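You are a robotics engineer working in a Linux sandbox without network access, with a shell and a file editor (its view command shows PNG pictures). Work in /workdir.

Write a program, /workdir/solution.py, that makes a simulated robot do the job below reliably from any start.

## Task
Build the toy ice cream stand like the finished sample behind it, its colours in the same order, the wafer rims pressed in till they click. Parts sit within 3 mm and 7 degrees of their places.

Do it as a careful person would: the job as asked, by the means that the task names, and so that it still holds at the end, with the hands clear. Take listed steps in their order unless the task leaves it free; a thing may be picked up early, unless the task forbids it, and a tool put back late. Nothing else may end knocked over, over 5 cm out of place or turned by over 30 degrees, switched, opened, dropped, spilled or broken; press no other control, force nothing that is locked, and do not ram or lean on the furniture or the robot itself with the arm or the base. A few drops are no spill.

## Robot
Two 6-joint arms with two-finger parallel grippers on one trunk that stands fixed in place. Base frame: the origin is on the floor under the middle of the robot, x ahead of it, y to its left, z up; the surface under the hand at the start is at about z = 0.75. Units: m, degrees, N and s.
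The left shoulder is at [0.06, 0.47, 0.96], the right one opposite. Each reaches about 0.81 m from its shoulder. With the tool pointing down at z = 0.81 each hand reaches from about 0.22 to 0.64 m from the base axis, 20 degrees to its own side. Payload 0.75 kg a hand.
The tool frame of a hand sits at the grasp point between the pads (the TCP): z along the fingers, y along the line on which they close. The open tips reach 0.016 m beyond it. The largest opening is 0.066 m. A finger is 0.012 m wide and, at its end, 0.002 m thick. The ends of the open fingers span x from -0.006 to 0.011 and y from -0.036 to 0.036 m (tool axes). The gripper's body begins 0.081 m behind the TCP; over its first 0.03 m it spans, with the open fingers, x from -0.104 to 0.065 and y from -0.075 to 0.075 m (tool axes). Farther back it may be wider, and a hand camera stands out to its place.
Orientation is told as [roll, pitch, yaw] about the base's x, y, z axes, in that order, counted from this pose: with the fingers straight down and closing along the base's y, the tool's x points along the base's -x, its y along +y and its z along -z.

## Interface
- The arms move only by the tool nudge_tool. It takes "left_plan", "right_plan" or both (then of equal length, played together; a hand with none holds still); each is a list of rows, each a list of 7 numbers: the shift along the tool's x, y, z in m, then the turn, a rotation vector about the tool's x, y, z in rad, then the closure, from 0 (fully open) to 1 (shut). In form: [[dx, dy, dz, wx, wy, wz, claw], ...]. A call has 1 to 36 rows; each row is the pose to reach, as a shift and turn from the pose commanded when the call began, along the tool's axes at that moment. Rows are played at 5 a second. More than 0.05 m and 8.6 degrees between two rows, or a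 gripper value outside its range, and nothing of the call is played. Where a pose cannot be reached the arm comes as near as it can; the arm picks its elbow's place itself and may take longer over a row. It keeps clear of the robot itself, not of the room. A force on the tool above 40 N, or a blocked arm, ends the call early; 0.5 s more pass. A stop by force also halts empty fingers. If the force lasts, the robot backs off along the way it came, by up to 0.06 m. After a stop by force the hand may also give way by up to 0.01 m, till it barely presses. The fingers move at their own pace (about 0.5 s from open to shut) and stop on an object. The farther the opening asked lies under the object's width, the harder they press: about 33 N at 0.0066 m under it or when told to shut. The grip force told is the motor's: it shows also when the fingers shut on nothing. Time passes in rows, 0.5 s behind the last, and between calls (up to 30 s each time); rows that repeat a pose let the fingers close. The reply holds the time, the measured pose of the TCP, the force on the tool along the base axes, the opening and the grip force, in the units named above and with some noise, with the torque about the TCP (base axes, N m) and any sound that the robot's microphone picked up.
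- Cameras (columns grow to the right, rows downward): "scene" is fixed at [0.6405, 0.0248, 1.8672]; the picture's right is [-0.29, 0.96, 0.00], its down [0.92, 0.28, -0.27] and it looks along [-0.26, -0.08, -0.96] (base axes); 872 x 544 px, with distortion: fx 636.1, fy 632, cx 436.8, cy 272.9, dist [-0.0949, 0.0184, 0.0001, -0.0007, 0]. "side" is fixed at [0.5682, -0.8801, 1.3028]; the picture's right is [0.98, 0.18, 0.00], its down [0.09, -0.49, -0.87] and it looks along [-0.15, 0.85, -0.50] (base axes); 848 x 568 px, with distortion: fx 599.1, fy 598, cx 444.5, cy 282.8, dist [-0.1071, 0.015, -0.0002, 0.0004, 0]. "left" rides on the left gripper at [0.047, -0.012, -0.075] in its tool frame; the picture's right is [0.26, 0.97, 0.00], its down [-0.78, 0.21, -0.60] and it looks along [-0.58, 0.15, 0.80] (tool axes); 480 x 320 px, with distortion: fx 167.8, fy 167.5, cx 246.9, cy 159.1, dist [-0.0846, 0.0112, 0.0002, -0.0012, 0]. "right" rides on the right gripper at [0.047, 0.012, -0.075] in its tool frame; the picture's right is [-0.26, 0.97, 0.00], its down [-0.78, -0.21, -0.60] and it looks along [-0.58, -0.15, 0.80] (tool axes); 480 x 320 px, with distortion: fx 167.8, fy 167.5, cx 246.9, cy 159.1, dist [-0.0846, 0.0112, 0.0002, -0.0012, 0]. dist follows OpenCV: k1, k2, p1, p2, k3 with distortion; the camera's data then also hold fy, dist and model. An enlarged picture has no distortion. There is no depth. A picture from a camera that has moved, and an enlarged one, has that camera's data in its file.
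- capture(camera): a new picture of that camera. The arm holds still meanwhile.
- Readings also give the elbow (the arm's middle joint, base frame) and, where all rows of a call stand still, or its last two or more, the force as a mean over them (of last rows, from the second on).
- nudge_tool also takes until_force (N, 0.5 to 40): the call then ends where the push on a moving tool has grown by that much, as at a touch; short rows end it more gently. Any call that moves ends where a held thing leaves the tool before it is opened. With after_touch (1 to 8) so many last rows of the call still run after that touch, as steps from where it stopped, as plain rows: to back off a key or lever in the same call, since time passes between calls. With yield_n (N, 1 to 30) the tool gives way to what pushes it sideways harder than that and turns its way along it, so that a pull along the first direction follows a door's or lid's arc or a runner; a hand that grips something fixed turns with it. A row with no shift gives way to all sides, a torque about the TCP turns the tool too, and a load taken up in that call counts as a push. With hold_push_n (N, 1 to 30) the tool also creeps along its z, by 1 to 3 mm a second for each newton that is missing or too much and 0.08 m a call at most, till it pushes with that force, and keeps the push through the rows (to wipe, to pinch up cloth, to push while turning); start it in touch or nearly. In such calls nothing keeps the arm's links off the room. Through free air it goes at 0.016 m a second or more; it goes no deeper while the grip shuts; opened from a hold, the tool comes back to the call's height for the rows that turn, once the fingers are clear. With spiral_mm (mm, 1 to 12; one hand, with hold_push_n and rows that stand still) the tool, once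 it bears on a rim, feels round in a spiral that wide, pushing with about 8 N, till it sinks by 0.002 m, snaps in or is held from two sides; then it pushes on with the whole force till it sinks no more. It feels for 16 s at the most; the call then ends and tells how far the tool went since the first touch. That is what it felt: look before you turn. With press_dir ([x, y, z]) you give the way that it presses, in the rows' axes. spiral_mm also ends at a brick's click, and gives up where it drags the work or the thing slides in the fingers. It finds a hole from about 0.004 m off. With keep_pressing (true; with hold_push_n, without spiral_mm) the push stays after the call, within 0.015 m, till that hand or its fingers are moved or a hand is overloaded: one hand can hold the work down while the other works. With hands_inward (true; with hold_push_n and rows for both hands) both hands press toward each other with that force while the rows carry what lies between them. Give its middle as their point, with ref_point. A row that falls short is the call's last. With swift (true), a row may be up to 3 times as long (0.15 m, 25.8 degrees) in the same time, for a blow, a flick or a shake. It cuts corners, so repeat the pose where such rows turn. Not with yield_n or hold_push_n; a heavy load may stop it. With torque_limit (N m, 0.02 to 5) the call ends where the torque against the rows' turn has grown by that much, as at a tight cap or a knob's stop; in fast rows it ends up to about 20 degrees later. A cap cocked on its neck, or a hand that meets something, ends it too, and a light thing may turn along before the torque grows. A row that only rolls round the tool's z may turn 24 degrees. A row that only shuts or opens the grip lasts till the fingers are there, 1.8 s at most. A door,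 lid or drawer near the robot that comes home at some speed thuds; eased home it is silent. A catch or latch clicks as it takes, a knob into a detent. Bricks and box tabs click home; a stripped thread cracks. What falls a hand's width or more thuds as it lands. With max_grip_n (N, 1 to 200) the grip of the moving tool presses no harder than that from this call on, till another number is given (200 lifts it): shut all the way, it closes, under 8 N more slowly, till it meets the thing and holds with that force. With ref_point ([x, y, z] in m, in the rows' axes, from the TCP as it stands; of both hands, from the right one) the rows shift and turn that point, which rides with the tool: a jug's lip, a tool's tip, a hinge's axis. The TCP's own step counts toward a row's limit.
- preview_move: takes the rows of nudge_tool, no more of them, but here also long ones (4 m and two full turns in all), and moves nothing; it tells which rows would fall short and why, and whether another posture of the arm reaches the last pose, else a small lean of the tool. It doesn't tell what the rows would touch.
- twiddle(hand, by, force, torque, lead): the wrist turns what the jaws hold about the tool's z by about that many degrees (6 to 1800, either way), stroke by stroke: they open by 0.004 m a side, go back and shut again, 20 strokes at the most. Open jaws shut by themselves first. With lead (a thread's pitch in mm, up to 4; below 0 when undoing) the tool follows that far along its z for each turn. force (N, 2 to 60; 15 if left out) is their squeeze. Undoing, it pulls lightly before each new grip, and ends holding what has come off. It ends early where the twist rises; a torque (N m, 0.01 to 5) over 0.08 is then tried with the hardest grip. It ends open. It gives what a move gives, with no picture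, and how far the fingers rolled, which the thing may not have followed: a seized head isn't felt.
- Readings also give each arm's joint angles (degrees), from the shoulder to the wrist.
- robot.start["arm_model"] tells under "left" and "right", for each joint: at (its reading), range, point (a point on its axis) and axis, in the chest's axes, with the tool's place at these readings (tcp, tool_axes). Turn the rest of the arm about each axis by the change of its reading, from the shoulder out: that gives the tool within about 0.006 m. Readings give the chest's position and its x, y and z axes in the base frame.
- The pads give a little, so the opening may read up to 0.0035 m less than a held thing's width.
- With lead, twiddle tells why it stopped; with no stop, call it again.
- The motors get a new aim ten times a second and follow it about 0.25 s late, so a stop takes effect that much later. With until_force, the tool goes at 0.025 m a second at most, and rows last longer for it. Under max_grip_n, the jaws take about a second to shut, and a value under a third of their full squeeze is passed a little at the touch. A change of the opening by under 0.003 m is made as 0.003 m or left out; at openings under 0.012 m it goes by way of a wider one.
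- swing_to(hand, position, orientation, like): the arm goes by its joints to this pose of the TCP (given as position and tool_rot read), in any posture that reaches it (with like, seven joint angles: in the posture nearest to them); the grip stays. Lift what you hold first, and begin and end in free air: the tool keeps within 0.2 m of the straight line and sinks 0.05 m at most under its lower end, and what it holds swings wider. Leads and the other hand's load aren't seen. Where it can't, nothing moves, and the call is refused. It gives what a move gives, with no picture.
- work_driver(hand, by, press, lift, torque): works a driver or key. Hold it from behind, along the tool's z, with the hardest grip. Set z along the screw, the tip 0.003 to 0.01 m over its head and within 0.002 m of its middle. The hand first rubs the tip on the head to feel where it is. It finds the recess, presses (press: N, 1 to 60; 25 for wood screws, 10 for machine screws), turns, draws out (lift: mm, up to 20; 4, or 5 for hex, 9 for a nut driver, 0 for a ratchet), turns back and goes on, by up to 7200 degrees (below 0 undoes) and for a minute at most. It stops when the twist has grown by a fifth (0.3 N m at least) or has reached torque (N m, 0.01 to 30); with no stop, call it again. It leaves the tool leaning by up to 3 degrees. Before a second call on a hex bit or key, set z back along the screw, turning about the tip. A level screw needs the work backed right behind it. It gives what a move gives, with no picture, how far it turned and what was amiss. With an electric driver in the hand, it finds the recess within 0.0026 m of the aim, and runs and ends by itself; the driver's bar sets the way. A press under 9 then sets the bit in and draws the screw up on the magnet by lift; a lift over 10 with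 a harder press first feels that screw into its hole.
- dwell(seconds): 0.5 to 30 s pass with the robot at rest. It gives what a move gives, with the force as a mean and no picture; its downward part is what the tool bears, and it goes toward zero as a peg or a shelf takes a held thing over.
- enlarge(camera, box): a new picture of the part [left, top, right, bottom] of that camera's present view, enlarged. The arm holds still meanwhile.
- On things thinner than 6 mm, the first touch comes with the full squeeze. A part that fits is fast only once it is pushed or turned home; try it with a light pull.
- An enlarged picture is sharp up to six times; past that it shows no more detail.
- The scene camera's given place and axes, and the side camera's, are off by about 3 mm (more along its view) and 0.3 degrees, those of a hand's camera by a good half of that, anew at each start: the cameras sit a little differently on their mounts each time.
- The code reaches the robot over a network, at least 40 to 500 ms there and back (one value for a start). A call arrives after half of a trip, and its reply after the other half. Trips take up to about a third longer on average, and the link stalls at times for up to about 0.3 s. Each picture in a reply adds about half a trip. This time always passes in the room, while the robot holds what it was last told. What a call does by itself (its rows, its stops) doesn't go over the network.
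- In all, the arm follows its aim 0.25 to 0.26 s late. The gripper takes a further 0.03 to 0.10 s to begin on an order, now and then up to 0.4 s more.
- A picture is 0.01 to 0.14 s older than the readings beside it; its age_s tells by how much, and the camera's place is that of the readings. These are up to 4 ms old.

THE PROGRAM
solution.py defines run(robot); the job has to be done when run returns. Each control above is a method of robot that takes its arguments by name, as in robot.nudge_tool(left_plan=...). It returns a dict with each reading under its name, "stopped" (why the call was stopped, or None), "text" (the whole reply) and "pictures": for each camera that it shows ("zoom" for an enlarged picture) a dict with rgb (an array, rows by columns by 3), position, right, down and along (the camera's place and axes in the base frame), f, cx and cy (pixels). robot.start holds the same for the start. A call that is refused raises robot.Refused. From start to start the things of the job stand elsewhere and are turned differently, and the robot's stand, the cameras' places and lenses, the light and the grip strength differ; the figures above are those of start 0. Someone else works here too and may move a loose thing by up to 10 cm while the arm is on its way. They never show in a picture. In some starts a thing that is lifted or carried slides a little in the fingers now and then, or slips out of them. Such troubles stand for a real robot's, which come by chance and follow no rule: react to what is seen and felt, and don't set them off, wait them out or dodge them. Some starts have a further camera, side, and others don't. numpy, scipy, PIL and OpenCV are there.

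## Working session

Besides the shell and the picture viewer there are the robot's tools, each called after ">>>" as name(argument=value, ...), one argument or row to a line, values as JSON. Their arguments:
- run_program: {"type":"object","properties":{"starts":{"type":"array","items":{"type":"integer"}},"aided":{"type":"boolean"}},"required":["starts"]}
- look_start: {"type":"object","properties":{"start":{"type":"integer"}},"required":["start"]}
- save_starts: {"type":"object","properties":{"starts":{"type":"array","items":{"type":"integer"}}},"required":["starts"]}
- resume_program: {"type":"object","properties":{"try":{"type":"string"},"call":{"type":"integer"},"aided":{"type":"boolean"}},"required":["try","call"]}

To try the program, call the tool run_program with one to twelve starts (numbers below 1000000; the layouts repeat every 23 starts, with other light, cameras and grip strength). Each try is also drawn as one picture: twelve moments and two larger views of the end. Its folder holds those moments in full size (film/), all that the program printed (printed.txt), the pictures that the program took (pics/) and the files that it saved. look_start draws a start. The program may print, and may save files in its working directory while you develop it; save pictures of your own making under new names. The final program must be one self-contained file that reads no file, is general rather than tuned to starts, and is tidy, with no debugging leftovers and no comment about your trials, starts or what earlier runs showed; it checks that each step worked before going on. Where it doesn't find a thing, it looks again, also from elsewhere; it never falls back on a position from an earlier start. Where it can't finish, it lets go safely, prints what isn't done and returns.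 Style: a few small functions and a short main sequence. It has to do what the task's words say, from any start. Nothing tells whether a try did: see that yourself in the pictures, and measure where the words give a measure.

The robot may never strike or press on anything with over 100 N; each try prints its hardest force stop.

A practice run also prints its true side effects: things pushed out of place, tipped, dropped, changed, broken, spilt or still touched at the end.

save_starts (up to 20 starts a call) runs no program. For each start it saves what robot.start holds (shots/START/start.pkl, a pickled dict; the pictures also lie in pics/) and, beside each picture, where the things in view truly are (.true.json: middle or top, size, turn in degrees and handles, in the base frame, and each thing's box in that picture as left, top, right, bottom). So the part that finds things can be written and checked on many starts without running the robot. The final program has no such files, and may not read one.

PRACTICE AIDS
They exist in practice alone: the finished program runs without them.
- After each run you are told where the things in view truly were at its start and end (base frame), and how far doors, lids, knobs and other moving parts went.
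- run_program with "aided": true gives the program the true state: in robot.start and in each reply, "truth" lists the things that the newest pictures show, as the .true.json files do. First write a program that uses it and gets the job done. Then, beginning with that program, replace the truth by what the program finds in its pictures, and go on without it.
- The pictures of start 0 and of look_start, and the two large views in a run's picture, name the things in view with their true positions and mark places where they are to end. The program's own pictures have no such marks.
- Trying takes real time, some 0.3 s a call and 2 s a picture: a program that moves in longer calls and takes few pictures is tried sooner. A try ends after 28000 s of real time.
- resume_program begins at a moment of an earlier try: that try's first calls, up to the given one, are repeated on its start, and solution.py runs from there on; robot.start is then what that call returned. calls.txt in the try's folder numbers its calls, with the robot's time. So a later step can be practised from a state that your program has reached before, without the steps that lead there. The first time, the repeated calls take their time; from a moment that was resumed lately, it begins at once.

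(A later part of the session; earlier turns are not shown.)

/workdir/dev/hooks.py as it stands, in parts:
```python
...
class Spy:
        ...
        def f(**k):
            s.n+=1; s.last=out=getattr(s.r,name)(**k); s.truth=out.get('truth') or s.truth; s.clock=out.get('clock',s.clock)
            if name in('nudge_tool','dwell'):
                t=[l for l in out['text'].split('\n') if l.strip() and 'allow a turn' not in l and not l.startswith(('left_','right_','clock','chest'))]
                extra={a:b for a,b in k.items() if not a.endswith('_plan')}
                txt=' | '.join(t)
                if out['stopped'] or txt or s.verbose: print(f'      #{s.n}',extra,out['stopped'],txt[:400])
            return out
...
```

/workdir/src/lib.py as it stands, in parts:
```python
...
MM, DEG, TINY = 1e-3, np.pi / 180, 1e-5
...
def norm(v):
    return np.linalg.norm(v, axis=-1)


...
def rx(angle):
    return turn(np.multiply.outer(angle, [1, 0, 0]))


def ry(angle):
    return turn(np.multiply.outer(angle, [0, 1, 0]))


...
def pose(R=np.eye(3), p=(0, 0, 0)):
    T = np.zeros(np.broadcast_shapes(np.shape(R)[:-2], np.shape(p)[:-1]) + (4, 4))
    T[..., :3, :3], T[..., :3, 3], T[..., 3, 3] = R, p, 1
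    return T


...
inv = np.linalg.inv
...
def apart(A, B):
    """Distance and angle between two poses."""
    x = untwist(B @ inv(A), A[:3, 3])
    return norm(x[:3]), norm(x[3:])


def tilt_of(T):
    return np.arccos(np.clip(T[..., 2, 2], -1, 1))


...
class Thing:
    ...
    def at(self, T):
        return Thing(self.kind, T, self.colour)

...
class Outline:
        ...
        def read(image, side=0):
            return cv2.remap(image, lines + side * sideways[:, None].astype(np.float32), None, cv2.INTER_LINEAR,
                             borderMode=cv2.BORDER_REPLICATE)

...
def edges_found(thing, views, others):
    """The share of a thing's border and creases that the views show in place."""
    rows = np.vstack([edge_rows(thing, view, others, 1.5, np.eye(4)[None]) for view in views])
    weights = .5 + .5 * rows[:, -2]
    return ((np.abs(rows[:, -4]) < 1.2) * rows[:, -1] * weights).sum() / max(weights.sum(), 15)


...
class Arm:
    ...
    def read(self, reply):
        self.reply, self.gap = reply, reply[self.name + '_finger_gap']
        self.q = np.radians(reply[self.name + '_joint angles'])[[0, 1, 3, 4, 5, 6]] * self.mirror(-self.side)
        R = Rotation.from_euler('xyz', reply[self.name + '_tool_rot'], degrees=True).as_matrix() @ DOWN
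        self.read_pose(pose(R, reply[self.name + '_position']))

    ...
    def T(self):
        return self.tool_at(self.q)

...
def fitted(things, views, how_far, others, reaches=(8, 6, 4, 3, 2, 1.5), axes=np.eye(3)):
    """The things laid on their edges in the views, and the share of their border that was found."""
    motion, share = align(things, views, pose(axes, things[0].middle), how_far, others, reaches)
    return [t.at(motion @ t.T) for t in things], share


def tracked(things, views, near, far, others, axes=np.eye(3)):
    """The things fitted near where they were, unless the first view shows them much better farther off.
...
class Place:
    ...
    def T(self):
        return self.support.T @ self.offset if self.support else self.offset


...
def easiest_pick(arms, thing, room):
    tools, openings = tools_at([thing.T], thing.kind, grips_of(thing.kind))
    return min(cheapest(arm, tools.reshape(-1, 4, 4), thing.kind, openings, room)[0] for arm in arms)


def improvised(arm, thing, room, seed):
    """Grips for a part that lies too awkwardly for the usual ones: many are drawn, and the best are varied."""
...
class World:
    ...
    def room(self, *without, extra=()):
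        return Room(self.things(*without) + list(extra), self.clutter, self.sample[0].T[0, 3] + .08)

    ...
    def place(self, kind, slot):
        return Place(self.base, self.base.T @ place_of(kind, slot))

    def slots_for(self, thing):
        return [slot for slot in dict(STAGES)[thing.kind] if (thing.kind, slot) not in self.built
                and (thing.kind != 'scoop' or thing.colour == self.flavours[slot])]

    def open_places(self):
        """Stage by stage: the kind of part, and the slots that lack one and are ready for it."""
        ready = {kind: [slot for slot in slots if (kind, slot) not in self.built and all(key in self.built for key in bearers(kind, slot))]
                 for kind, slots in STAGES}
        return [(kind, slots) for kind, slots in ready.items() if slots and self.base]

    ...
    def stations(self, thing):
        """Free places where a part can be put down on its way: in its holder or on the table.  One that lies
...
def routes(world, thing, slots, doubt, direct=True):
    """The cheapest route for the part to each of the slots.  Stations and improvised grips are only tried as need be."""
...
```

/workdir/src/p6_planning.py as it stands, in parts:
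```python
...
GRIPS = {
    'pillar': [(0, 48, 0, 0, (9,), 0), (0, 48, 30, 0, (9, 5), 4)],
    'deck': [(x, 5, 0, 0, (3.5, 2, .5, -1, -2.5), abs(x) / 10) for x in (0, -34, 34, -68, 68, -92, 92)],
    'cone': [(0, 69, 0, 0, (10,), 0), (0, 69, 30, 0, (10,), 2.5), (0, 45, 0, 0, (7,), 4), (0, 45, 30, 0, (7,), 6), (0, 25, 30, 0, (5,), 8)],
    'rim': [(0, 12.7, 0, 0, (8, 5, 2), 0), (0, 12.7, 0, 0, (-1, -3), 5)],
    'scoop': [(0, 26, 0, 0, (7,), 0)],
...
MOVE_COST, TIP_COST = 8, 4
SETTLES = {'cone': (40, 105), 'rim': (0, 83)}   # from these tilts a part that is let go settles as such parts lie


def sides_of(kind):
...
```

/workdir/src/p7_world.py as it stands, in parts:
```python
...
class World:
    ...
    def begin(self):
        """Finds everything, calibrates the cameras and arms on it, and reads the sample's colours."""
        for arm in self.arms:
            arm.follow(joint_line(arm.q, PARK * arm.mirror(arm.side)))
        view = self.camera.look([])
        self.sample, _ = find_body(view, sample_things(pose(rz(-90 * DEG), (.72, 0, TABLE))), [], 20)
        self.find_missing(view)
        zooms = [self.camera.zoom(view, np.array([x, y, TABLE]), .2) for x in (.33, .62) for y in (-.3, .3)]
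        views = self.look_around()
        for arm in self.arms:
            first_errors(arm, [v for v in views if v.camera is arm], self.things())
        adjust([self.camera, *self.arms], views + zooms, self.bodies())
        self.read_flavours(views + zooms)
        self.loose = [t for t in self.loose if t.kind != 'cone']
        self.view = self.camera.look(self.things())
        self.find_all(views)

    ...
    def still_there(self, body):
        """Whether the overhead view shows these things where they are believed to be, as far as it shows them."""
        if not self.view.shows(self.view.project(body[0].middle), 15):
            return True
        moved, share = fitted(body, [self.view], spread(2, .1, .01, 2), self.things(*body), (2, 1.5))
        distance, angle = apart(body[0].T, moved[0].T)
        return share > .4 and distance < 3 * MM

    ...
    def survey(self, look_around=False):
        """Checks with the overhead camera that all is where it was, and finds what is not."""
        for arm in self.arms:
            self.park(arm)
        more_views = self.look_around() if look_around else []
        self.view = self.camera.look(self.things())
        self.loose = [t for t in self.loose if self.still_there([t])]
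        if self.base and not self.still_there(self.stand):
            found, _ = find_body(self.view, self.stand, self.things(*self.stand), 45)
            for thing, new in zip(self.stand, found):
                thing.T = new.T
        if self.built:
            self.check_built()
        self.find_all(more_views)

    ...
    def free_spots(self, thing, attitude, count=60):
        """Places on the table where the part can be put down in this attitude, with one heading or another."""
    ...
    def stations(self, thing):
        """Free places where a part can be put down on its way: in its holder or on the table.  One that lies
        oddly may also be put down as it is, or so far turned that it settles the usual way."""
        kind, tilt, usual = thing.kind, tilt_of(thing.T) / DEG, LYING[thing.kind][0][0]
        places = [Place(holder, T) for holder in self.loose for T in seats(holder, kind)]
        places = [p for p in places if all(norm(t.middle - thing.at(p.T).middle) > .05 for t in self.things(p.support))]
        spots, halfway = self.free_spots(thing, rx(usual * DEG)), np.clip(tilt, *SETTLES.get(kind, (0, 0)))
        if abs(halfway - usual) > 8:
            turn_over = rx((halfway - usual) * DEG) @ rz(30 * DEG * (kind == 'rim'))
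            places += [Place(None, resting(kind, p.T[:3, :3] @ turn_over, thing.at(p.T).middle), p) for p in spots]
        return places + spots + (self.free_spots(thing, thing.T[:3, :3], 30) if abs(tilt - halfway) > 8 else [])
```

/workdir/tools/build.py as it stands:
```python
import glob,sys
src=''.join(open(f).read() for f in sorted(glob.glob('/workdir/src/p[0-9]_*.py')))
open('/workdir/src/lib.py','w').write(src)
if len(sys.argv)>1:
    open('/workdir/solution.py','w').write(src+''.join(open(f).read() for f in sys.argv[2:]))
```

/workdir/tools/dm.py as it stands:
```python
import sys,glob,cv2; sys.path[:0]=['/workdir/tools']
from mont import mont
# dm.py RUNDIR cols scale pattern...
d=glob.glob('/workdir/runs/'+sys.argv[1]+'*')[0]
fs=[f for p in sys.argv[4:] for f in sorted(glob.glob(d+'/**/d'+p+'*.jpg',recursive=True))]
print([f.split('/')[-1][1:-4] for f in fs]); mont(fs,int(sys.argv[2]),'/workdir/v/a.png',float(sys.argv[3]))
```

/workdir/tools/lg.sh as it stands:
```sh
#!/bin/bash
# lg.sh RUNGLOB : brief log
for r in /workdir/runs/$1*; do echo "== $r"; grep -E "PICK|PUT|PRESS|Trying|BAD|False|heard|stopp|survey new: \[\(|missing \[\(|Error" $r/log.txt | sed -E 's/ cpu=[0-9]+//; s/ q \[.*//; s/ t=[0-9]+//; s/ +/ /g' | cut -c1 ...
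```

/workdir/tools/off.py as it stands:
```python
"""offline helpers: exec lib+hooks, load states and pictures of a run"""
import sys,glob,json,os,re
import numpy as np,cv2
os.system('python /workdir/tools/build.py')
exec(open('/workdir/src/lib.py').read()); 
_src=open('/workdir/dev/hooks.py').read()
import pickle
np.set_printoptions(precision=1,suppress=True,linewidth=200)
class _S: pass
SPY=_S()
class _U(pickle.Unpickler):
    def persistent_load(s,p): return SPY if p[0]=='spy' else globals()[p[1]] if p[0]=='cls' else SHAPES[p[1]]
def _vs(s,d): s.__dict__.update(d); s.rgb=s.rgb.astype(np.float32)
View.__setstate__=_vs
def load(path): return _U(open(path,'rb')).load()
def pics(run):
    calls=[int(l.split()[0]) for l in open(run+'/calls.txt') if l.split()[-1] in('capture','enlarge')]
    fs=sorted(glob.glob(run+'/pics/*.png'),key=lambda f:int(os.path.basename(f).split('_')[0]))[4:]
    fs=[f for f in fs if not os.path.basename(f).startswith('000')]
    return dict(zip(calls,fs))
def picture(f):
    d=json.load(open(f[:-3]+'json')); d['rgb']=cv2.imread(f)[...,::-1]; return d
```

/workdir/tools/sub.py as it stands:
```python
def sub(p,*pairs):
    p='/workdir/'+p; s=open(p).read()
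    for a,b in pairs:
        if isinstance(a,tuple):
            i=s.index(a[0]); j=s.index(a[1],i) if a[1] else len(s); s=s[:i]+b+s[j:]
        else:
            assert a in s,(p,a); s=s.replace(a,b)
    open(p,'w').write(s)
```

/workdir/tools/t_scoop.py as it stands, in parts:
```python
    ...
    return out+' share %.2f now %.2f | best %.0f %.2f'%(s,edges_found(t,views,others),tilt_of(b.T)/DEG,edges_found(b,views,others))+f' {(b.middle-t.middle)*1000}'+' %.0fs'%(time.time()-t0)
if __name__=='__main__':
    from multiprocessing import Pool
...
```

>>> run_program(
  starts=[3,5,9,10],
  aided=true,
)

```text
start 3: the program ran to its end; ended at 1020 s after 670 calls; force stops 0; side effects: none; picture: runs/034_start3/film.png
truly, at the start (base frame, m): stand base middle [0.541, 0.011, 0.758], turned -88.0 degrees; cone deck middle [0.385, 0.068, 0.755], turned -90.0 degrees; stand pillar middle [0.281, -0.047, 0.79], turned -171.0 degrees; stand pillar middle [0.448, -0.114, 0.79], turned -5.0 degrees; wafer cone middle [0.352, 0.369, 0.762], turned -105.0 degrees; ice cream scoop middle [0.649, -0.156, 0.776], turned 76.0 degrees; wafer cone middle [0.624, 0.252, 0.762], turned 173.0 degrees; ice cream scoop middle [0.431, -0.319, 0.776], turned -15.0 degrees; wafer cone middle [0.456, 0.145, 0.762], turned 11.0 degrees; ice cream scoop middle [0.345, -0.167, 0.776], turned -80.0 degrees; wafer rim middle [0.29, 0.41, 0.758], turned -125.0 degrees; wafer rim middle [0.433, 0.352, 0.758], turned -80.0 degrees; wafer rim middle [0.405, 0.243, 0.758], turned -67.0 degrees; peg board middle [0.537, -0.25, 0.759], turned -90.0 degrees; wooden cone stand middle [0.537, 0.35, 0.783], turned -90.0 degrees
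truly, at the end (base frame, m): stand base middle [0.539, 0.01, 0.758], turned -88.0 degrees; cone deck middle [0.539, 0.009, 0.823], turned -88.0 degrees; stand pillar middle [0.535, 0.118, 0.794], turned -88.0 degrees; stand pillar middle [0.544, -0.098, 0.794], turned -88.0 degrees; wafer cone middle [0.542, -0.059, 0.811], turned 92.0 degrees; ice cream scoop middle [0.537, 0.077, 0.867], turned 38.0 degrees; wafer cone middle [0.537, 0.077, 0.811], turned -88.0 degrees; ice cream scoop middle [0.539, 0.009, 0.867], turned -150.0 degrees; wafer cone middle [0.539, 0.009, 0.811], turned -148.0 degrees; ice cream scoop middle [0.542, -0.058, 0.867], turned 176.0 degrees; wafer rim middle [0.542, -0.059, 0.846], turned -28.0 degrees; wafer rim middle [0.539, 0.009, 0.846], turned -148.0 degrees; wafer rim middle [0.536, 0.077, 0.846], turned 33.0 degrees; crocodile tail middle [0.324, -0.6, 0.77], turned -94.0 degrees; crocodile back middle [0.427, -0.59, 0.768], turned -88.0 degrees; wheel axle middle [0.307, -0.79, 0.772], turned -86.0 degrees
Trying again: the rim does not go in
The stand is built.
END calls 670 clock 1018.9 cpu 142

start 5: the program ran to its end; ended at 952 s after 564 calls; force stops 0; side effects: none; picture: runs/034_start5/film.png
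truly, at the start (base frame, m): stand base middle [0.528, 0.044, 0.758], turned -90.0 degrees; cone deck middle [0.354, 0.036, 0.755], turned 65.0 degrees; stand pillar middle [0.659, -0.02, 0.79], turned -114.0 degrees; stand pillar middle [0.451, -0.388, 0.79], turned -87.0 degrees; wafer cone middle [0.375, 0.276, 0.762], turned 152.0 degrees; ice cream scoop middle [0.377, -0.247, 0.774], turned -61.0 degrees; wafer cone middle [0.541, 0.199, 0.79], turned 20.0 degrees; ice cream scoop middle [0.325, -0.326, 0.776], turned -161.0 degrees; wafer cone middle [0.423, 0.128, 0.772], turned -81.0 degrees; ice cream scoop middle [0.635, -0.297, 0.776], turned 154.0 degrees; wafer rim middle [0.283, 0.355, 0.758], turned 146.0 degrees; wafer rim middle [0.395, 0.37, 0.758], turned -79.0 degrees; wafer rim middle [0.44, 0.246, 0.758], turned -83.0 degrees; peg board middle [0.528, -0.255, 0.759], turned -94.0 degrees; wooden cone stand middle [0.537, 0.351, 0.783], turned -90.0 degrees
truly, at the end (base frame, m): stand base middle [0.528, 0.044, 0.758], turned -89.0 degrees; cone deck middle [0.528, 0.045, 0.823], turned 91.0 degrees; stand pillar middle [0.529, -0.064, 0.794], turned -149.0 degrees; stand pillar middle [0.526, 0.152, 0.794], turned -89.0 degrees; wafer cone middle [0.528, 0.045, 0.811], turned 91.0 degrees; ice cream scoop middle [0.528, 0.112, 0.867], turned -115.0 degrees; wafer cone middle [0.528, 0.113, 0.811], turned -89.0 degrees; ice cream scoop middle [0.529, 0.045, 0.867], turned -29.0 degrees; wafer cone middle [0.529, -0.023, 0.811], turned -29.0 degrees; ice cream scoop middle [0.53, -0.023, 0.866], turned 103.0 degrees; wafer rim middle [0.528, 0.045, 0.846], turned -90.0 degrees; wafer rim middle [0.528, 0.113, 0.846], turned 31.0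 degrees; wafer rim middle [0.529, -0.023, 0.846], turned -150.0 degrees; crocodile tail middle [0.324, -0.6, 0.77], turned -94.0 degrees; crocodile back middle [0.427, -0.59, 0.768], turned -88.0 degrees; wheel axle middle [0.307, -0.79, 0.772], turned -86.0 degrees
The stand is built.
END calls 564 clock 949.6 cpu 123

start 9: the program ran to its end; ended at 1196 s after 558 calls; force stops 0; side effects: none; picture: runs/034_start9/film.png
truly, at the start (base frame, m): stand base middle [0.517, -0.07, 0.758], turned -90.0 degrees; cone deck middle [0.364, -0.043, 0.755], turned 70.0 degrees; stand pillar middle [0.62, -0.206, 0.79], turned -125.0 degrees; stand pillar middle [0.465, -0.299, 0.79], turned 45.0 degrees; wafer cone middle [0.404, 0.251, 0.762], turned -150.0 degrees; ice cream scoop middle [0.694, -0.569, 0.774], turned 12.0 degrees; wafer cone middle [0.297, 0.199, 0.767], turned 10.0 degrees; ice cream scoop middle [0.602, -0.27, 0.773], turned 64.0 degrees; wafer cone middle [0.49, 0.093, 0.762], turned -106.0 degrees; ice cream scoop middle [0.369, -0.329, 0.776], turned -64.0 degrees; wafer rim middle [0.404, 0.36, 0.758], turned -176.0 degrees; wafer rim middle [0.332, 0.248, 0.758], turned -71.0 degrees; wafer rim middle [0.353, 0.164, 0.758], turned -55.0 degrees; peg board middle [0.593, -0.364, 0.759], turned -62.0 degrees; wooden cone stand middle [0.537, 0.25, 0.783], turned -90.0 degrees; approved sample middle [0.752, -0.05, 0.846], turned -90.0 degrees
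truly, at the end (base frame, m): stand base middle [0.515, -0.073, 0.758], turned -90.0 degrees; cone deck middle [0.516, -0.072, 0.823], turned 90.0 degrees; stand pillar middle [0.515, 0.036, 0.794], turned -150.0 degrees; stand pillar middle [0.516, -0.18, 0.794], turned 30.0 degrees; wafer cone middle [0.516, -0.14, 0.811], turned -90.0 degrees; ice cream scoop middle [0.515, -0.004, 0.867], turned -30.0 degrees; wafer cone middle [0.516, -0.072, 0.811], turned -30.0 degrees; ice cream scoop middle [0.602, -0.27, 0.773], turned 64.0 degrees; wafer cone middle [0.516, -0.004, 0.811], turned 90.0 degrees; ice cream scoop middle [0.517, -0.14, 0.867], turned 67.0 degrees; wafer rim middle [0.516, -0.072, 0.846], turned -150.0 degrees; wafer rim middle [0.516, -0.004, 0.846], turned 150.0 degrees; wafer rim middle [0.516, -0.14, 0.846], turned -31.0 degrees; crocodile tail middle [0.324, -0.7, 0.77], turned -94.0 degrees; crocodile back middle [0.427, -0.69, 0.768], turned -88.0 degrees; wheel axle middle [0.307, -0.89, 0.772], turned -86.0 degrees
Not done: scoop 2
END calls 558 clock 1194.6 cpu 167

start 10: the program ran to its end; ended at 1243 s after 602 calls; force stops 0; side effects: none; picture: runs/034_start10/film.png
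truly, at the start (base frame, m): stand base middle [0.507, -0.05, 0.758], turned -90.0 degrees; cone deck middle [0.632, -0.152, 0.755], turned 92.0 degrees; stand pillar middle [0.368, -0.399, 0.79], turned -32.0 degrees; stand pillar middle [0.391, -0.014, 0.79], turned 123.0 degrees; wafer cone middle [0.637, 0.045, 0.762], turned 53.0 degrees; ice cream scoop middle [0.567, -0.551, 0.776], turned -153.0 degrees; wafer cone middle [0.429, 0.019, 0.762], turned -138.0 degrees; ice cream scoop middle [0.451, -0.334, 0.776], turned 78.0 degrees; wafer cone middle [0.357, 0.38, 0.762], turned 132.0 degrees; ice cream scoop middle [0.335, -0.112, 0.776], turned -112.0 degrees; wafer rim middle [0.433, 0.349, 0.758], turned -104.0 degrees; wafer rim middle [0.318, 0.167, 0.758], turned -174.0 degrees; wafer rim middle [0.406, 0.181, 0.758], turned -63.0 degrees; peg board middle [0.537, -0.35, 0.759], turned -90.0 degrees; wooden cone stand middle [0.537, 0.25, 0.783], turned -90.0 degrees
truly, at the end (base frame, m): stand base middle [0.509, -0.051, 0.758], turned -91.0 degrees; cone deck middle [0.51, -0.05, 0.823], turned 89.0 degrees; stand pillar middle [0.508, -0.159, 0.794], turned 29.0 degrees; stand pillar middle [0.511, 0.057, 0.794], turned -151.0 degrees; wafer cone middle [0.508, -0.118, 0.811], turned -91.0 degrees; ice cream scoop middle [0.51, 0.018, 0.867], turned -60.0 degrees; wafer cone middle [0.511, 0.018, 0.811], turned -31.0 degrees; ice cream scoop middle [0.401, -0.251, 0.775], turned -24.0 degrees; wafer cone middle [0.51, -0.05, 0.811], turned 29.0 degrees; ice cream scoop middle [0.508, -0.118, 0.866], turned -118.0 degrees; wafer rim middle [0.51, -0.05, 0.846], turned -154.0 degrees; wafer rim middle [0.508, -0.118, 0.846], turned -152.0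 degrees; wafer rim middle [0.511, 0.018, 0.846], turned -30.0 degrees; crocodile tail middle [0.324, -0.7, 0.77], turned -94.0 degrees; crocodile back middle [0.427, -0.69, 0.768], turned -88.0 degrees; end cap middle [0.458, 0.685, 0.76], turned -90.0 degrees
Trying again: the cone does not sit in the fingers as it should
Trying again: the scoop is not where it was
Trying again: the scoop lies otherwise than it seemed
Not done: scoop 2
END calls 602 clock 1241.6 cpu 156
```

```bash
cd /workdir; tools/lg.sh 034_start9 | tail -12| cut -c1-170; grep "survey new" runs/034_start9/log.txt | sed -n '1p;$p' | cut -c1-200; sed -n '/PICK scoop green/,$p' runs/034_start10/log.txt | grep -v -E "TRUE|shows| at \[" | cut -c1-170 | grep -E "green|scoop|survey" | head -40
```

```text
#337 PUT base [ 517.8 -143.8 837.5]
#354 PRESS 1
 #366 {} None heard: snap
#372 PICK rim tan [333.8 244.2 758.5] tilt 0 left usual [ 0. 12.7 0. 0. 8. 30. ] w 50.9 tool 30
#384 PUT base [517.9 -7.8 837.5]
#401 PRESS -1
 #413 {} None heard: snap
#419 PICK scoop pink [ 695.9 -573.1 774.2] tilt 117 right usual [ 0 26 0 0 7 70] w 48.5 tool 47
#432 PUT base [519. -8.3 840.3]
#449 PICK scoop purple [ 372.1 -332.5 775.8] tilt 0 right usual [ 0 26 0 0 7 -10] w 48.5 tool 10
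#462 PUT base [ 518. -144.8 840.3]
      TRUE base [0.515, -0.073, 0.758] -90.0 de(-1,1,73;0,0) pi(-109,0,44;0,0) pi(107,1,44;0,0) co(67,1,61;0,0) sc(-69,0,117;0,0) co(-1,1,61;0,0) co(-69,1,61;0,0) sc(67,2
   #64 survey new: [] missing []
   #558 survey new: [] missing []
#475 t=939 cpu=111 PICK scoop green [ 445.2 -340.3  775.8] tilt 0 right usual [  0  26   0   0   7 -20] w 48.5 tool 20 q [ 24.9  22.9 120.  -29.2  23.6  72.8]
   #480 refit scoop [ 0. -0.  0.][-0. -0.  0.] share 0.00  BAD ERR[ 51.  -83.6   0.9] -163.0 - !!
Trying again: the scoop is not where it was
   #486 survey new: [('scoop', [393.0, -257.0, 775.0], 54)] missing []
#486 t=956 cpu=116 PICK scoop green [ 392.7 -257.3  775.2] tilt 54 right usual [ 0 26  0  0  7 30] w 48.0 tool 27 q [ 44.9  32.7 103.6 -26.   55.8 167.5]
   #491 refit scoop [ 0.7 -0.1 -0.3][-0.  -2.1 -0.1] share 0.47   ERR[-1.4 -0.7 -0. ] -108.7 - !!
   #493 refit scoop [-0.6 -1.2 -1.3][-1.7  2.   0.1] share 0.51   ERR[-1.6 -1.5 -1.9] -107.0 - !!
Trying again: the scoop lies otherwise than it seemed
   #497 survey new: [] missing []
#497 t=984 cpu=128 PICK scoop purple [ 330.  -117.1  775.8] tilt 0 right usual [ 0 26  0  0  7  0] w 48.0 tool 0 q [  52.4   32.9   97.1    3.8   47.  -102.7]
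   #502 refit scoop [-0.1  0.1 -0. ][-0.   0.   0.1] share 0.90   ERR[ 0.1  0.5 -0.2] 0.0 -
   #504 refit scoop [-0.5 -0.7 -0. ][-0.  -0.  -0.2] share 0.90   ERR[-0.4 -0.2 -0.2] 0.0 -
   #524 refit scoop [-0.9  0.3 -0.4][-0.4  0.6  0.3] share 0.88   ERR[-0.2  0.4  0.1] 0.3 -
   #526 survey new: [] missing []
   #564 survey new: [] missing []
   #602 survey new: [] missing []
Not done: scoop 2
```

```bash
cd /workdir && tac runs/034_start3/log.txt | sed -n '/does not go in/,/PICK/p' | tac | cut -c1-150 | head -60;  grep -B8 "cone does not sit in the fingers" runs/034_start10/log.txt | cut -c1-170
```

```text
#332 t=516 cpu=103 PICK rim tan [290.1 410.2 758.5] tilt 0 left usual [ 0.  12.7  0.   0.   8.  40. ] w 50.9 tool 40 q [  7.7  28.1 128.9 -29.3  57.7 
   #336 refit rim [-0.1  0.3  0. ][-0.   0.   0.1] share 0.87   ERR[0.2 0.5 0.7] 0.0 -0.4
   #338 refit rim [-0.  -0.   0.1][-0.  0.  0.] share 0.85   ERR[0.2 0.5 0.8] 0.0 -0.4
   #341 shut 49.8
   #343 in_hand gap 49.8/50.9 [ 0.4 -0.4 -0.3][ 0.  -0.3  0.1] share 0.92  ERR[0.5 0.2 1.2] -0.6 0.2
#343 PUT base [540.8 -57.2 836.9]
   #349 in_hand gap 49.8/50.9 [-0.   0.2  3.5][ 0.1 -0.2 -0.3] share 0.76  ERR[-0.9 -0.8  4.2] -7.8 -0.2 !!
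   #349 refit deck [ 0.5  0.  -0. ][-0.  0. -0.] share 0.73   ERR[ 0.5  0.5 -0. ] 0.0 0.2
   #349 lower q [-53.5  60.5  33.6  24.6  49.6 147.4] tool 41
      #350 at [0.3 1.7 8.4][ 0.5 -0.  -0.2] F [  7.6 -10.7  -0.8]
      #351 at [-0.7  1.2 10.2][ 0.3  0.3 -0.1] F [ 1.8 -2.9 -1.8]
      #352 at [-0.2  0.2 11.1][-0.   0.2 -0.2] F [ 3.5 -5.1 -2. ]
      #353 at [-0.5  2.4 10.6][0.3 0.4 0.3] F [-2.5  4.1 -2. ]
      #354 at [ 1.   0.1 16.3][-0.1 -0.  -0. ] F [-0.7  1.2 -0.2]
      #355 at [ 1.8 -0.3  8.4][-0.4 -0.5  0.2] F [-0.6  1.2  4.9]
   #356 in_hand gap 49.8/50.9 [-0.5 -0.4  0.9][-0.   0.6  0.4] share 0.96  ERR[-0.8  0.3  3.2] -7.7 0.0 !!
   #356 refit deck [ 1.1 -1.5  0. ][-0. -0.  0.] share 0.86   ERR[-0.3 -0.9 -0. ] 0.0 0.3
   sits_at False [0.7 0.2 7.7][-0.6 -1.2 -0.3]
   #361 in_hand gap 49.8/50.9 [ 0.4  0.3 -0.5][ 0.1 -0.5 -0.3] share 0.74  ERR[-0.6 -0.4  3.3] -7.5 -0.4 !!
   #361 refit deck [-0.2 -0.   0. ][-0.  -0.  -0.1] share 0.67   ERR[ 0.5 -0.9 -0. ] 0.0 0.2
   #361 lower q [-53.6  60.4  32.8  23.8  50.5 147.9] tool 41
      #362 at [-0.2  1.8 12.2][ 0.1 -0.   0.1] F [ 3.  -4.8  0.8]
      #363 at [ 0.9  0.1 17.8][-0.2 -0.1  0. ] F [-7.1 10.8 -1.1]
      #364 at [ 2.6 -0.2  7.5][-0.4 -0.9  0.1] F [ 0.5 -2.9  6.9]
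   #365 in_hand gap 49.8/50.9 [-0.3 -0.2  0.2][-0.3  0.8  0.4] share 0.94  ERR[-0.8 -0.2  3.1] -6.2 -0.2 !!
   #365 refit deck [ 1.  -0.8  0. ][-0.  -0.   0.1] share 0.90   ERR[ 0.5 -0.7 -0. ] 0.0 0.3
   sits_at False [ 0.8 -0.5  7.5][-0.9 -1.6 -0.6]
   #371 in_hand gap 49.8/50.9 [ 0.   0.1 -0.2][ 0.  -0.1 -0.2] share 0.68  ERR[-0.2 -0.6  3.7] -4.6 -0.8 !!
   #371 refit deck [-0.3 -0.   0. ][-0.  -0.  -0.1] share 0.67   ERR[ 0.1 -1.7 -0. ] 0.0 0.2
   #371 lower q [-53.6  62.4  29.1  23.2  53.3 149.3] tool 40
      #372 at [ 1.5 -0.9 20.8][-0.4 -0.3  0.1] F [ 3.2 -4.6  0.5]
      #373 at [-1.1  3.4 10. ][0.9 0.4 0.1] F [-0.1  0.9 -1.1]
      #374 at [-0.2 -0.6 15.6][-0.2  0.2 -0.1] F [-6.3  8.9  0.2]
      #375 at [ 2.1 -0.4  6.4][-0.4 -0.6  0. ] F [-8.  10.4  9.8]
   #376 in_hand gap 49.8/50.9 [-0.3 -0.2  0.7][ 0.1 -0.2  0.2] share 0.96  ERR[-0.4 -0.4  2.5] -5.4 0.0 !!
   #376 refit deck [ 1.  -0.8  0. ][-0.   0.   0.1] share 0.90   ERR[ 0.2 -0.5 -0. ] 0.0 0.3
   sits_at False [ 0.7 -0.9  6. ][-0.3 -0.6 -0.3]
   #380 in_hand gap 49.8/50.9 [ 0.4  0.2 -0.8][-0.  -0.5 -0.3] share 0.83  ERR[-1.  -0.4  2.8] -4.4 -0.6 !!
   #380 refit deck [-2.1  2.1  0.1][ 0.   0.  -0.4] share 0.95 FAR  ERR[ 0.1 -0.4  0. ] 0.0 -0.1
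   #380 lower q [-53.5  62.2  29.4  23.2  52.3 148.9] tool 40
      #381 at [ 1.2  0.5 11.1][0.  0.4 0.3] F [  8.5 -12.9  -1.9]
      #382 at [ 0.8  0.9 11.3][0.1 0.3 0.2] F [  9.3 -11.4  -1.4]
      #383 at [ 0.7  1.5 11.2][0.1 0.3 0.2] F [  8.8 -12.   -1.5]
      #384 at [ 0.8  1.2 11.9][0.  0.1 0.1] F [ 4.7 -5.  -2.8]
      #385 at [ 0.8  0.9 12.3][-0.   0.1  0.1] F [ 4.1 -5.3 -2.1]
      #386 at [2.2 0.4 6.5][-0.3 -0.6 -0.1] F [-1.7  2.   4.6]
   #387 in_hand gap 49.8/50.9 [-0.4 -0.1  0.8][0.1 0.4 0.3] share 0.94  ERR[-0.9  0.   2.5] -4.9 -0.2 !!
   #387 refit deck [ 0.5 -0.3  0. ][-0.  -0.   0.1] share 0.95   ERR[ 0.6 -0.7  0. ] 0.0 0.0
   sits_at False [ 1.  -0.3  5.9][-0.5 -1.  -0.3]
Trying again: the rim does not go in
begin errors:
   #64 survey new: [] missing []
      TRUE base [0.507, -0.05, 0.758] -90.0
#64 t=130 cpu=62 PICK cone brown [632.   37.8 761.2] tilt 71 left IMPROV [   0.    44.4  -14.5  -18.2    2.  -107.8] w 37.3 tool 42 q [-38.7  68.1  40.    9.3  30.9  -1.5
   #70 refit cone [0.  0.1 0.2][ 0.1 -0.1  0. ] share 0.82   ERR[-0.4  0.1 -0.6] -0.5 -
   #72 refit cone [-0.   0.   0.1][ 0.1 -0.1  0. ] share 0.88   ERR[-0.3  0.1 -0.6] -0.5 -
   #79 shut 28.8
   #81 in_hand gap 28.8/37.3 [-0. -0.  0.][-0.  0. -0.] share 0.21 FAR ERR[ 2.8 10.7 -5.3] 1.5 - !!
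Trying again: the cone does not sit in the fingers as it should
```

```bash
cd /workdir && cat tools/t_why.py; cat > /tmp/t.py <<'EOF'
exec(open('/workdir/tools/off.py').read())
import time
for r in ('034_start9','034_start10'):
    w=load(sorted(glob.glob(f'/workdir/runs/{r}/survey*.pkl'))[-1])[0]
    print(r,[(t.kind,(t.middle*1000).round().tolist(),round(tilt_of(t.T)/DEG)) for t in w.loose],len(w.clutter))
    t=[t for t in w.loose if t.kind=='scoop'][0]; room=w.room(t); print('axis',t.T[:3,2]*100)
    print('easiest',easiest_pick(w.arms,t,room),'slots',w.slots_for(t),w.open_places())
    st=w.stations(t); print(len(st),'stations',sorted({round(tilt_of(p.T)/DEG) for p in st}))
    for a in w.arms:
        g=improvised(a,t,room,0); print(a.name,len(g),[np.round(x.figures) for x in g[:2]])
    print([c for c,_ in routes(w,t,w.slots_for(t),0)])
    print('goal alone',easiest_pick(w.arms,t.at(w.place('scoop',0).T),room))
EOF
python /tmp/t.py; python tools/dm.py 034_start9 1 1 0558_survey
```

```text
exec(open('/workdir/tools/t_plan.py').read().split("def one")[0])
def why(n,kind,xy):
    w=make(n); thing=min([t for t in w.loose if t.kind==kind],key=lambda t:norm(t.middle[:2]*1000-xy)); room=w.room(thing)
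    print(n,kind,thing.middle*1000,'tilt %.0f'%(tilt_of(thing.T)/DEG),'axis',thing.T[:3,2],'base',w.base.middle*1000,'plinth',w.sample[0].middle*1000)
    out=[]
    for arm in w.arms:
        for g in grips_of(kind):
            T=thing.T@sides_of(kind)@g.G; e=effort(arm,T,kind,g.opening,room)
            for i in np.flatnonzero(e<np.inf):
                cl=room.clearance(hand_shape(g.opening),way_in(T[i],LIFT[kind]))
                out.append((cl.min()*1000,room.off_forearm(arm,arm.joints(T[i]))*1000,e[i],arm.name,g.width*1000,np.arccos(-T[i][2,2])/DEG,cl*1000))
    out.sort(key=lambda o:-o[0]); print('  reachable',len(out))
    for o in out[:3]: print('   clear %.1f fore %.0f eff %.1f %s w%.0f tool %.0f'%o[:6],o[6])
for a in [(7,'cone',(200,178)),(10,'deck',(631,-151)),(11,'cone',(638,34)),(11,'cone',(627,221)),(12,'cone',(559,207)),(16,'cone',(507,196)),(18,'scoop',(650,8)),(19,'cone',(598,-98)),(3,'cone',(623,261))]: why(*a)
034_start9 [('rack', [539.0, 246.0, 783.0], 0), ('board', [596.0, -367.0, 759.0], 0), ('scoop', [605.0, -273.0, 775.0], 152)] 456
axis [ 42.5 -19.  -88.5]
easiest 2.711211210382592 slots [0] [('scoop', [0])]
93 stations [0, 152]
left 0 []
right 8 [array([   0.,   26.,   -2.,   -6.,    8., -163.]), array([   0.,   26.,   -3.,   -3.,    8., -163.])]
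[inf]
goal alone 3.3535778285648874
034_start10 [('rack', [533.0, 244.0, 783.0], 0), ('board', [530.0, -356.0, 760.0], 0), ('scoop', [393.0, -257.0, 776.0], 163)] 504
axis [-10.4  26.7 -95.8]
easiest 0.5235643338714197 slots [0] [('scoop', [0])]
93 stations [0, 163]
left 0 []
right 8 [array([  0.,  26.,  -8.,  -1.,   8., 168.]), array([  0.,  26.,  -8.,  -0.,   8., 169.])]
[inf]
goal alone 3.2824122865195693
['0558_survey']
```

```bash
cd /workdir && cat > /tmp/e4.py <<'EOF'
import sys; sys.path.insert(0,'tools')
from sub import sub
sub('src/p7_world.py',
("""        return places + spots + (self.free_spots(thing, thing.T[:3, :3], 30) if abs(tilt - halfway) > 8 else [])""",
"""        if kind == 'scoop' and tilt > 125:
            places += self.free_spots(thing, rx(SCOOP_ON_SIDE * DEG))
        return places + spots + (self.free_spots(thing, thing.T[:3, :3], 30) if abs(tilt - halfway) > 8 else [])"""),
("        self.loose = [t for t in self.loose if t.kind != 'cone']\n","        self.loose = [t for t in self.loose if t.kind != 'cone' and tilt_of(t.T) < 10 * DEG]\n"),
("        self.loose = [t for t in self.loose if self.still_there([t])]\n","        self.loose = [t for t in self.loose if self.still_there([t]) and not (look_around and t.kind in GRIPS)]\n"),
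('"""Checks with the overhead camera that all is where it was, and finds what is not."""','"""Checks with the overhead camera that all is where it was, and finds what is not.\n        After a look round with the hands, all loose parts are found anew."""'))
sub('src/p6_planning.py',("settles as such parts lie\n","settles as such parts lie\nSCOOP_ON_SIDE = 114\n"))
EOF
python /tmp/e4.py; python /tmp/t.py
cat > tools/t_hand.py <<'EOF'
exec(open('/workdir/tools/off.py').read())
def err(t,true): return (t.middle-true[0])*1000, tilt_of(t.T)/DEG-true[1]
def one(f):
    things,views,near,far,others,axes,true,what=load(f)
    if what!='hand' or not true: return None
    (a,),s,j=tracked(things,views,near,far,others,axes)
    wide=np.array([4*MM,.5*MM,4*MM,near[3],10*DEG,near[5]]); best=[]
    for d in (-8,0,8):
        m=pose(axes,a.middle)@pose(ry(d*DEG))@inv(pose(axes,a.middle))
        (b,),_=fitted([a.at(m@a.T)],views,wide,others,(4,3,2,1.5),axes); best.append((edges_found(b,views,others),b))
    e,b=max(best,key=lambda x:x[0])
    return f.split('/')[-2]+' '+f.split('/')[-1][4:-4],a.kind,err(a,true),edges_found(a,views,others),err(b,true),e,apart(things[0].T,a.T),norm(a.middle-things[0].middle)*1000
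if __name__=='__main__':
    from multiprocessing import Pool
    cv2.setNumThreads(1)
    R=[x for x in Pool(2).imap(one,sorted(glob.glob('/workdir/runs/03[0-9]_*/case*.pkl'))) if x]
    pickle.dump(R,open('/workdir/v/hand.pkl','wb'))
    for k in GRIPS:
        r=[x for x in R if x[1]==k and abs(x[2][1])<30]
        print(k,len(r),'now pos %.1f tilt %.1f | wide pos %.1f tilt %.1f'%tuple(np.sqrt(np.mean([[x[2][0]@x[2][0],x[2][1]**2,x[4][0]@x[4][0],x[4][1]**2] for x in r],0))))
        for x in r:
            if abs(x[2][1])>3.5 or x[5]>x[3]+.06: print('  ',x[0],x[2][0],'%.1f e%.2f moved %.1f ->'%(x[2][1],x[3],x[7]),x[4][0],'%.1f e%.2f'%(x[4][1],x[5]))
EOF
export OMP_NUM_THREADS=1 OPENBLAS_NUM_THREADS=1; time python tools/t_hand.py
```

```text
034_start9 [('rack', [539.0, 246.0, 783.0], 0), ('board', [596.0, -367.0, 759.0], 0), ('scoop', [605.0, -273.0, 775.0], 152)] 456
axis [ 42.5 -19.  -88.5]
easiest 2.711211210382592 slots [0] [('scoop', [0])]
153 stations [0, 114, 152]
left 0 []
right 8 [array([   0.,   26.,   -2.,   -6.,    8., -163.]), array([   0.,   26.,   -3.,   -3.,    8., -163.])]
[np.float64(34.11950588427223)]
goal alone 3.3535778285648874
034_start10 [('rack', [533.0, 244.0, 783.0], 0), ('board', [530.0, -356.0, 760.0], 0), ('scoop', [393.0, -257.0, 776.0], 163)] 504
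axis [-10.4  26.7 -95.8]
easiest 0.5235643338714197 slots [0] [('scoop', [0])]
153 stations [0, 114, 163]
left 0 []
right 8 [array([  0.,  26.,  -8.,  -1.,   8., 168.]), array([  0.,  26.,  -8.,  -0.,   8., 169.])]
[np.float64(31.035185151472568)]
goal alone 3.2824122865195693
pillar 79 now pos 1.1 tilt 0.6 | wide pos 1.3 tilt 1.0
   031_start2 0148_pillar [-0.  -0.2  1.5] 1.1 e0.74 moved 2.0 -> [0.2 0.  0.7] 0.3 e0.84
   034_start10 0123_pillar [-0.4  0.1  0. ] -0.7 e0.71 moved 0.9 -> [ 0.  -0.   1.6] 0.2 e0.80
deck 43 now pos 0.9 tilt 0.4 | wide pos 0.9 tilt 0.4
cone 150 now pos 3.1 tilt 2.3 | wide pos 3.5 tilt 2.4
   030_start11 0219_cone [ 0.9  0.3 -2.3] -6.3 e0.77 moved 3.5 -> [ 0.6  0.2 -0.3] -1.7 e0.87
   030_start11 0251_cone [ 0.2 -2.7  0.2] 0.4 e0.77 moved 0.6 -> [ 1.8 -5.5 -0.3] 0.3 e0.87
   030_start11 0309_cone [ 0.1 -1.  -0. ] -0.9 e0.60 moved 1.3 -> [ 1.9 -2.1 -1.1] -0.2 e0.72
   030_start20 0274_cone [ 2.1 -1.2 -0.7] 2.2 e0.62 moved 0.5 -> [ 2.2 -2.7 -1.2] 2.4 e0.69
   030_start7 0528_cone [ -3.2   9.6 -11.5] -20.4 e0.41 moved 14.4 -> [ -3.2   9.5 -11.4] -19.7 e0.44
   030_start7 0532_cone [ 0.3 15.1 -8.6] -7.1 e0.40 moved 0.9 -> [ 0.1 15.4 -8.9] -7.1 e0.42
   030_start7 0536_cone [ 0.5 15.8 -9.5] -8.9 e0.37 moved 1.7 -> [ 0.3 15.8 -9.5] -9.0 e0.38
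   031_start0 0239_cone [ 1.5  0.1 -0.7] -1.4 e0.83 moved 2.0 -> [ 2.3 -0.2 -0.6] -0.9 e0.96
   031_start0 0250_cone [ 0.6 -0.3 -0.1] -0.4 e0.86 moved 1.4 -> [ 0.9 -0.4 -1.2] -0.2 e0.99
   031_start7 0226_cone [ 0.3 -0.1 -0.7] -2.0 e0.77 moved 13.6 -> [ 0.4 -0.  -0.4] -2.1 e0.85
   031_start7 0254_cone [ 3.  -3.4 -2.1] -5.0 e0.96 moved 13.9 -> [ 3.3 -3.7 -2.3] -5.7 e0.96
   031_start7 0257_cone [ 1.2 -5.  -1.9] -5.2 e0.11 moved 0.2 -> [ 1.1 -4.7 -1.6] -4.5 e0.12
   031_start8 0252_cone [-0.1  0.5 -1.1] -0.6 e0.88 moved 0.5 -> [-0.3  0.8 -2.1] -0.9 e0.96
   034_start10 0081_cone [3.4 8.6 1.1] 3.5 e0.16 moved 6.8 -> [2.8 8.9 2.4] 7.5 e0.17
   034_start10 0237_cone [ 0.4  1.4 -1.2] -0.8 e0.91 moved 1.7 -> [-0.9  3.8 -3.3] 0.3 e1.00
   034_start3 0183_cone [ 0.8 -1.7 -0.6] 0.2 e0.69 moved 1.5 -> [ 0.5 -1.9 -0.7] 1.5 e0.76
   034_start3 0289_cone [ 0.9 -0.8 -0.1] -0.6 e0.64 moved 1.4 -> [ 1.4 -1.5 -0.5] -0.3 e0.73
   034_start5 0251_cone [ 1.1 -0.3  0.6] -0.2 e0.44 moved 1.6 -> [-0.3 -0.4  0.5] 1.0 e0.53
rim 115 now pos 1.4 tilt 1.8 | wide pos 1.1 tilt 0.7
   030_start11 0335_rim [-0.6  0.   0.5] 0.3 e0.78 moved 1.7 -> [ 0.2 -0.1  0.4] 0.1 e0.86
   034_start10 0324_rim [-0.8 -0.   1.1] -4.9 e0.88 moved 3.5 -> [-0.7 -0.3  0.3] -1.0 e0.87
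   034_start3 0349_rim [-0.9 -0.8  4.2] -7.8 e0.70 moved 3.2 -> [-0.1 -1.   1.9] -1.6 e0.86
   034_start3 0356_rim [-0.8  0.3  3.2] -7.7 e0.89 moved 4.1 -> [-0.3 -0.1  1.5] -1.3 e0.88
   034_start3 0361_rim [-0.6 -0.4  3.3] -7.5 e0.71 moved 3.5 -> [ 0.2 -0.7  0.8] -0.9 e0.87
   034_start3 0365_rim [-0.8 -0.2  3.1] -6.2 e0.88 moved 3.8 -> [-0.5 -0.5  1.8] -2.6 e0.87
   034_start3 0371_rim [-0.2 -0.6  3.7] -4.6 e0.71 moved 3.5 -> [ 0.5 -0.9  1.4] 0.6 e0.82
   034_start3 0376_rim [-0.4 -0.4  2.5] -5.4 e0.90 moved 4.2 -> [ 0.  -0.7  1.1] -0.7 e0.88
   034_start3 0380_rim [-1.  -0.4  2.8] -4.4 e0.80 moved 3.4 -> [-0.3 -0.7  0.7] 0.1 e0.86
   034_start3 0387_rim [-0.9  0.   2.5] -4.9 e0.87 moved 4.2 -> [-0.6 -0.1  1.5] -1.2 e0.87
scoop 108 now pos 1.1 tilt 1.1 | wide pos 1.2 tilt 2.7
   030_start11 0512_scoop [-0.4 -0.3 -0.2] 4.5 e0.81 moved 0.8 -> [ 0.1 -0.2 -0.2] 3.6 e0.83
   030_start11 0540_scoop [0.1 0.1 0.5] -0.6 e0.88 moved 2.4 -> [0.4 0.4 0.4] 4.7 e0.95
   030_start20 0512_scoop [-0.4  0.1  0.1] 0.4 e0.75 moved 1.6 -> [-0.4 -0.1 -0.1] 3.0 e0.81
   030_start20 0567_scoop [-1.6  0.3 -0.2] -0.8 e0.91 moved 0.9 -> [-1.4 -0.2 -0.3] 6.9 e0.98
   031_start7 0710_scoop [0.5 2.2 0.6] 4.4 e0.30 moved 0.3 -> [0.2 1.2 1.2] -3.2 e0.40
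   031_start7 0714_scoop [ 0.4  0.2 -0.2] -4.1 e0.63 moved 2.1 -> [ 0.3  0.4 -0.2] 1.1 e0.78
   031_start7 0719_scoop [ 0.9  0.2 -0.1] -4.3 e0.67 moved 2.1 -> [ 0.8  0.3 -0.2] -1.5 e0.77
   031_start8 0530_scoop [-0.3  0.3  0.2] -0.1 e0.67 moved 0.9 -> [-0.8  1.  -0.1] 7.0 e0.75
   034_start3 0591_scoop [0.4 0.2 0.7] 0.3 e0.62 moved 0.7 -> [0.7 0.5 0.7] 1.5 e0.69
   034_start3 0598_scoop [1.7 1.5 0.3] 0.9 e0.84 moved 1.4 -> [1.4 1.4 0.3] 2.8 e0.91
real	0m33.441s
user	0m58.147s
sys	0m5.389s
```

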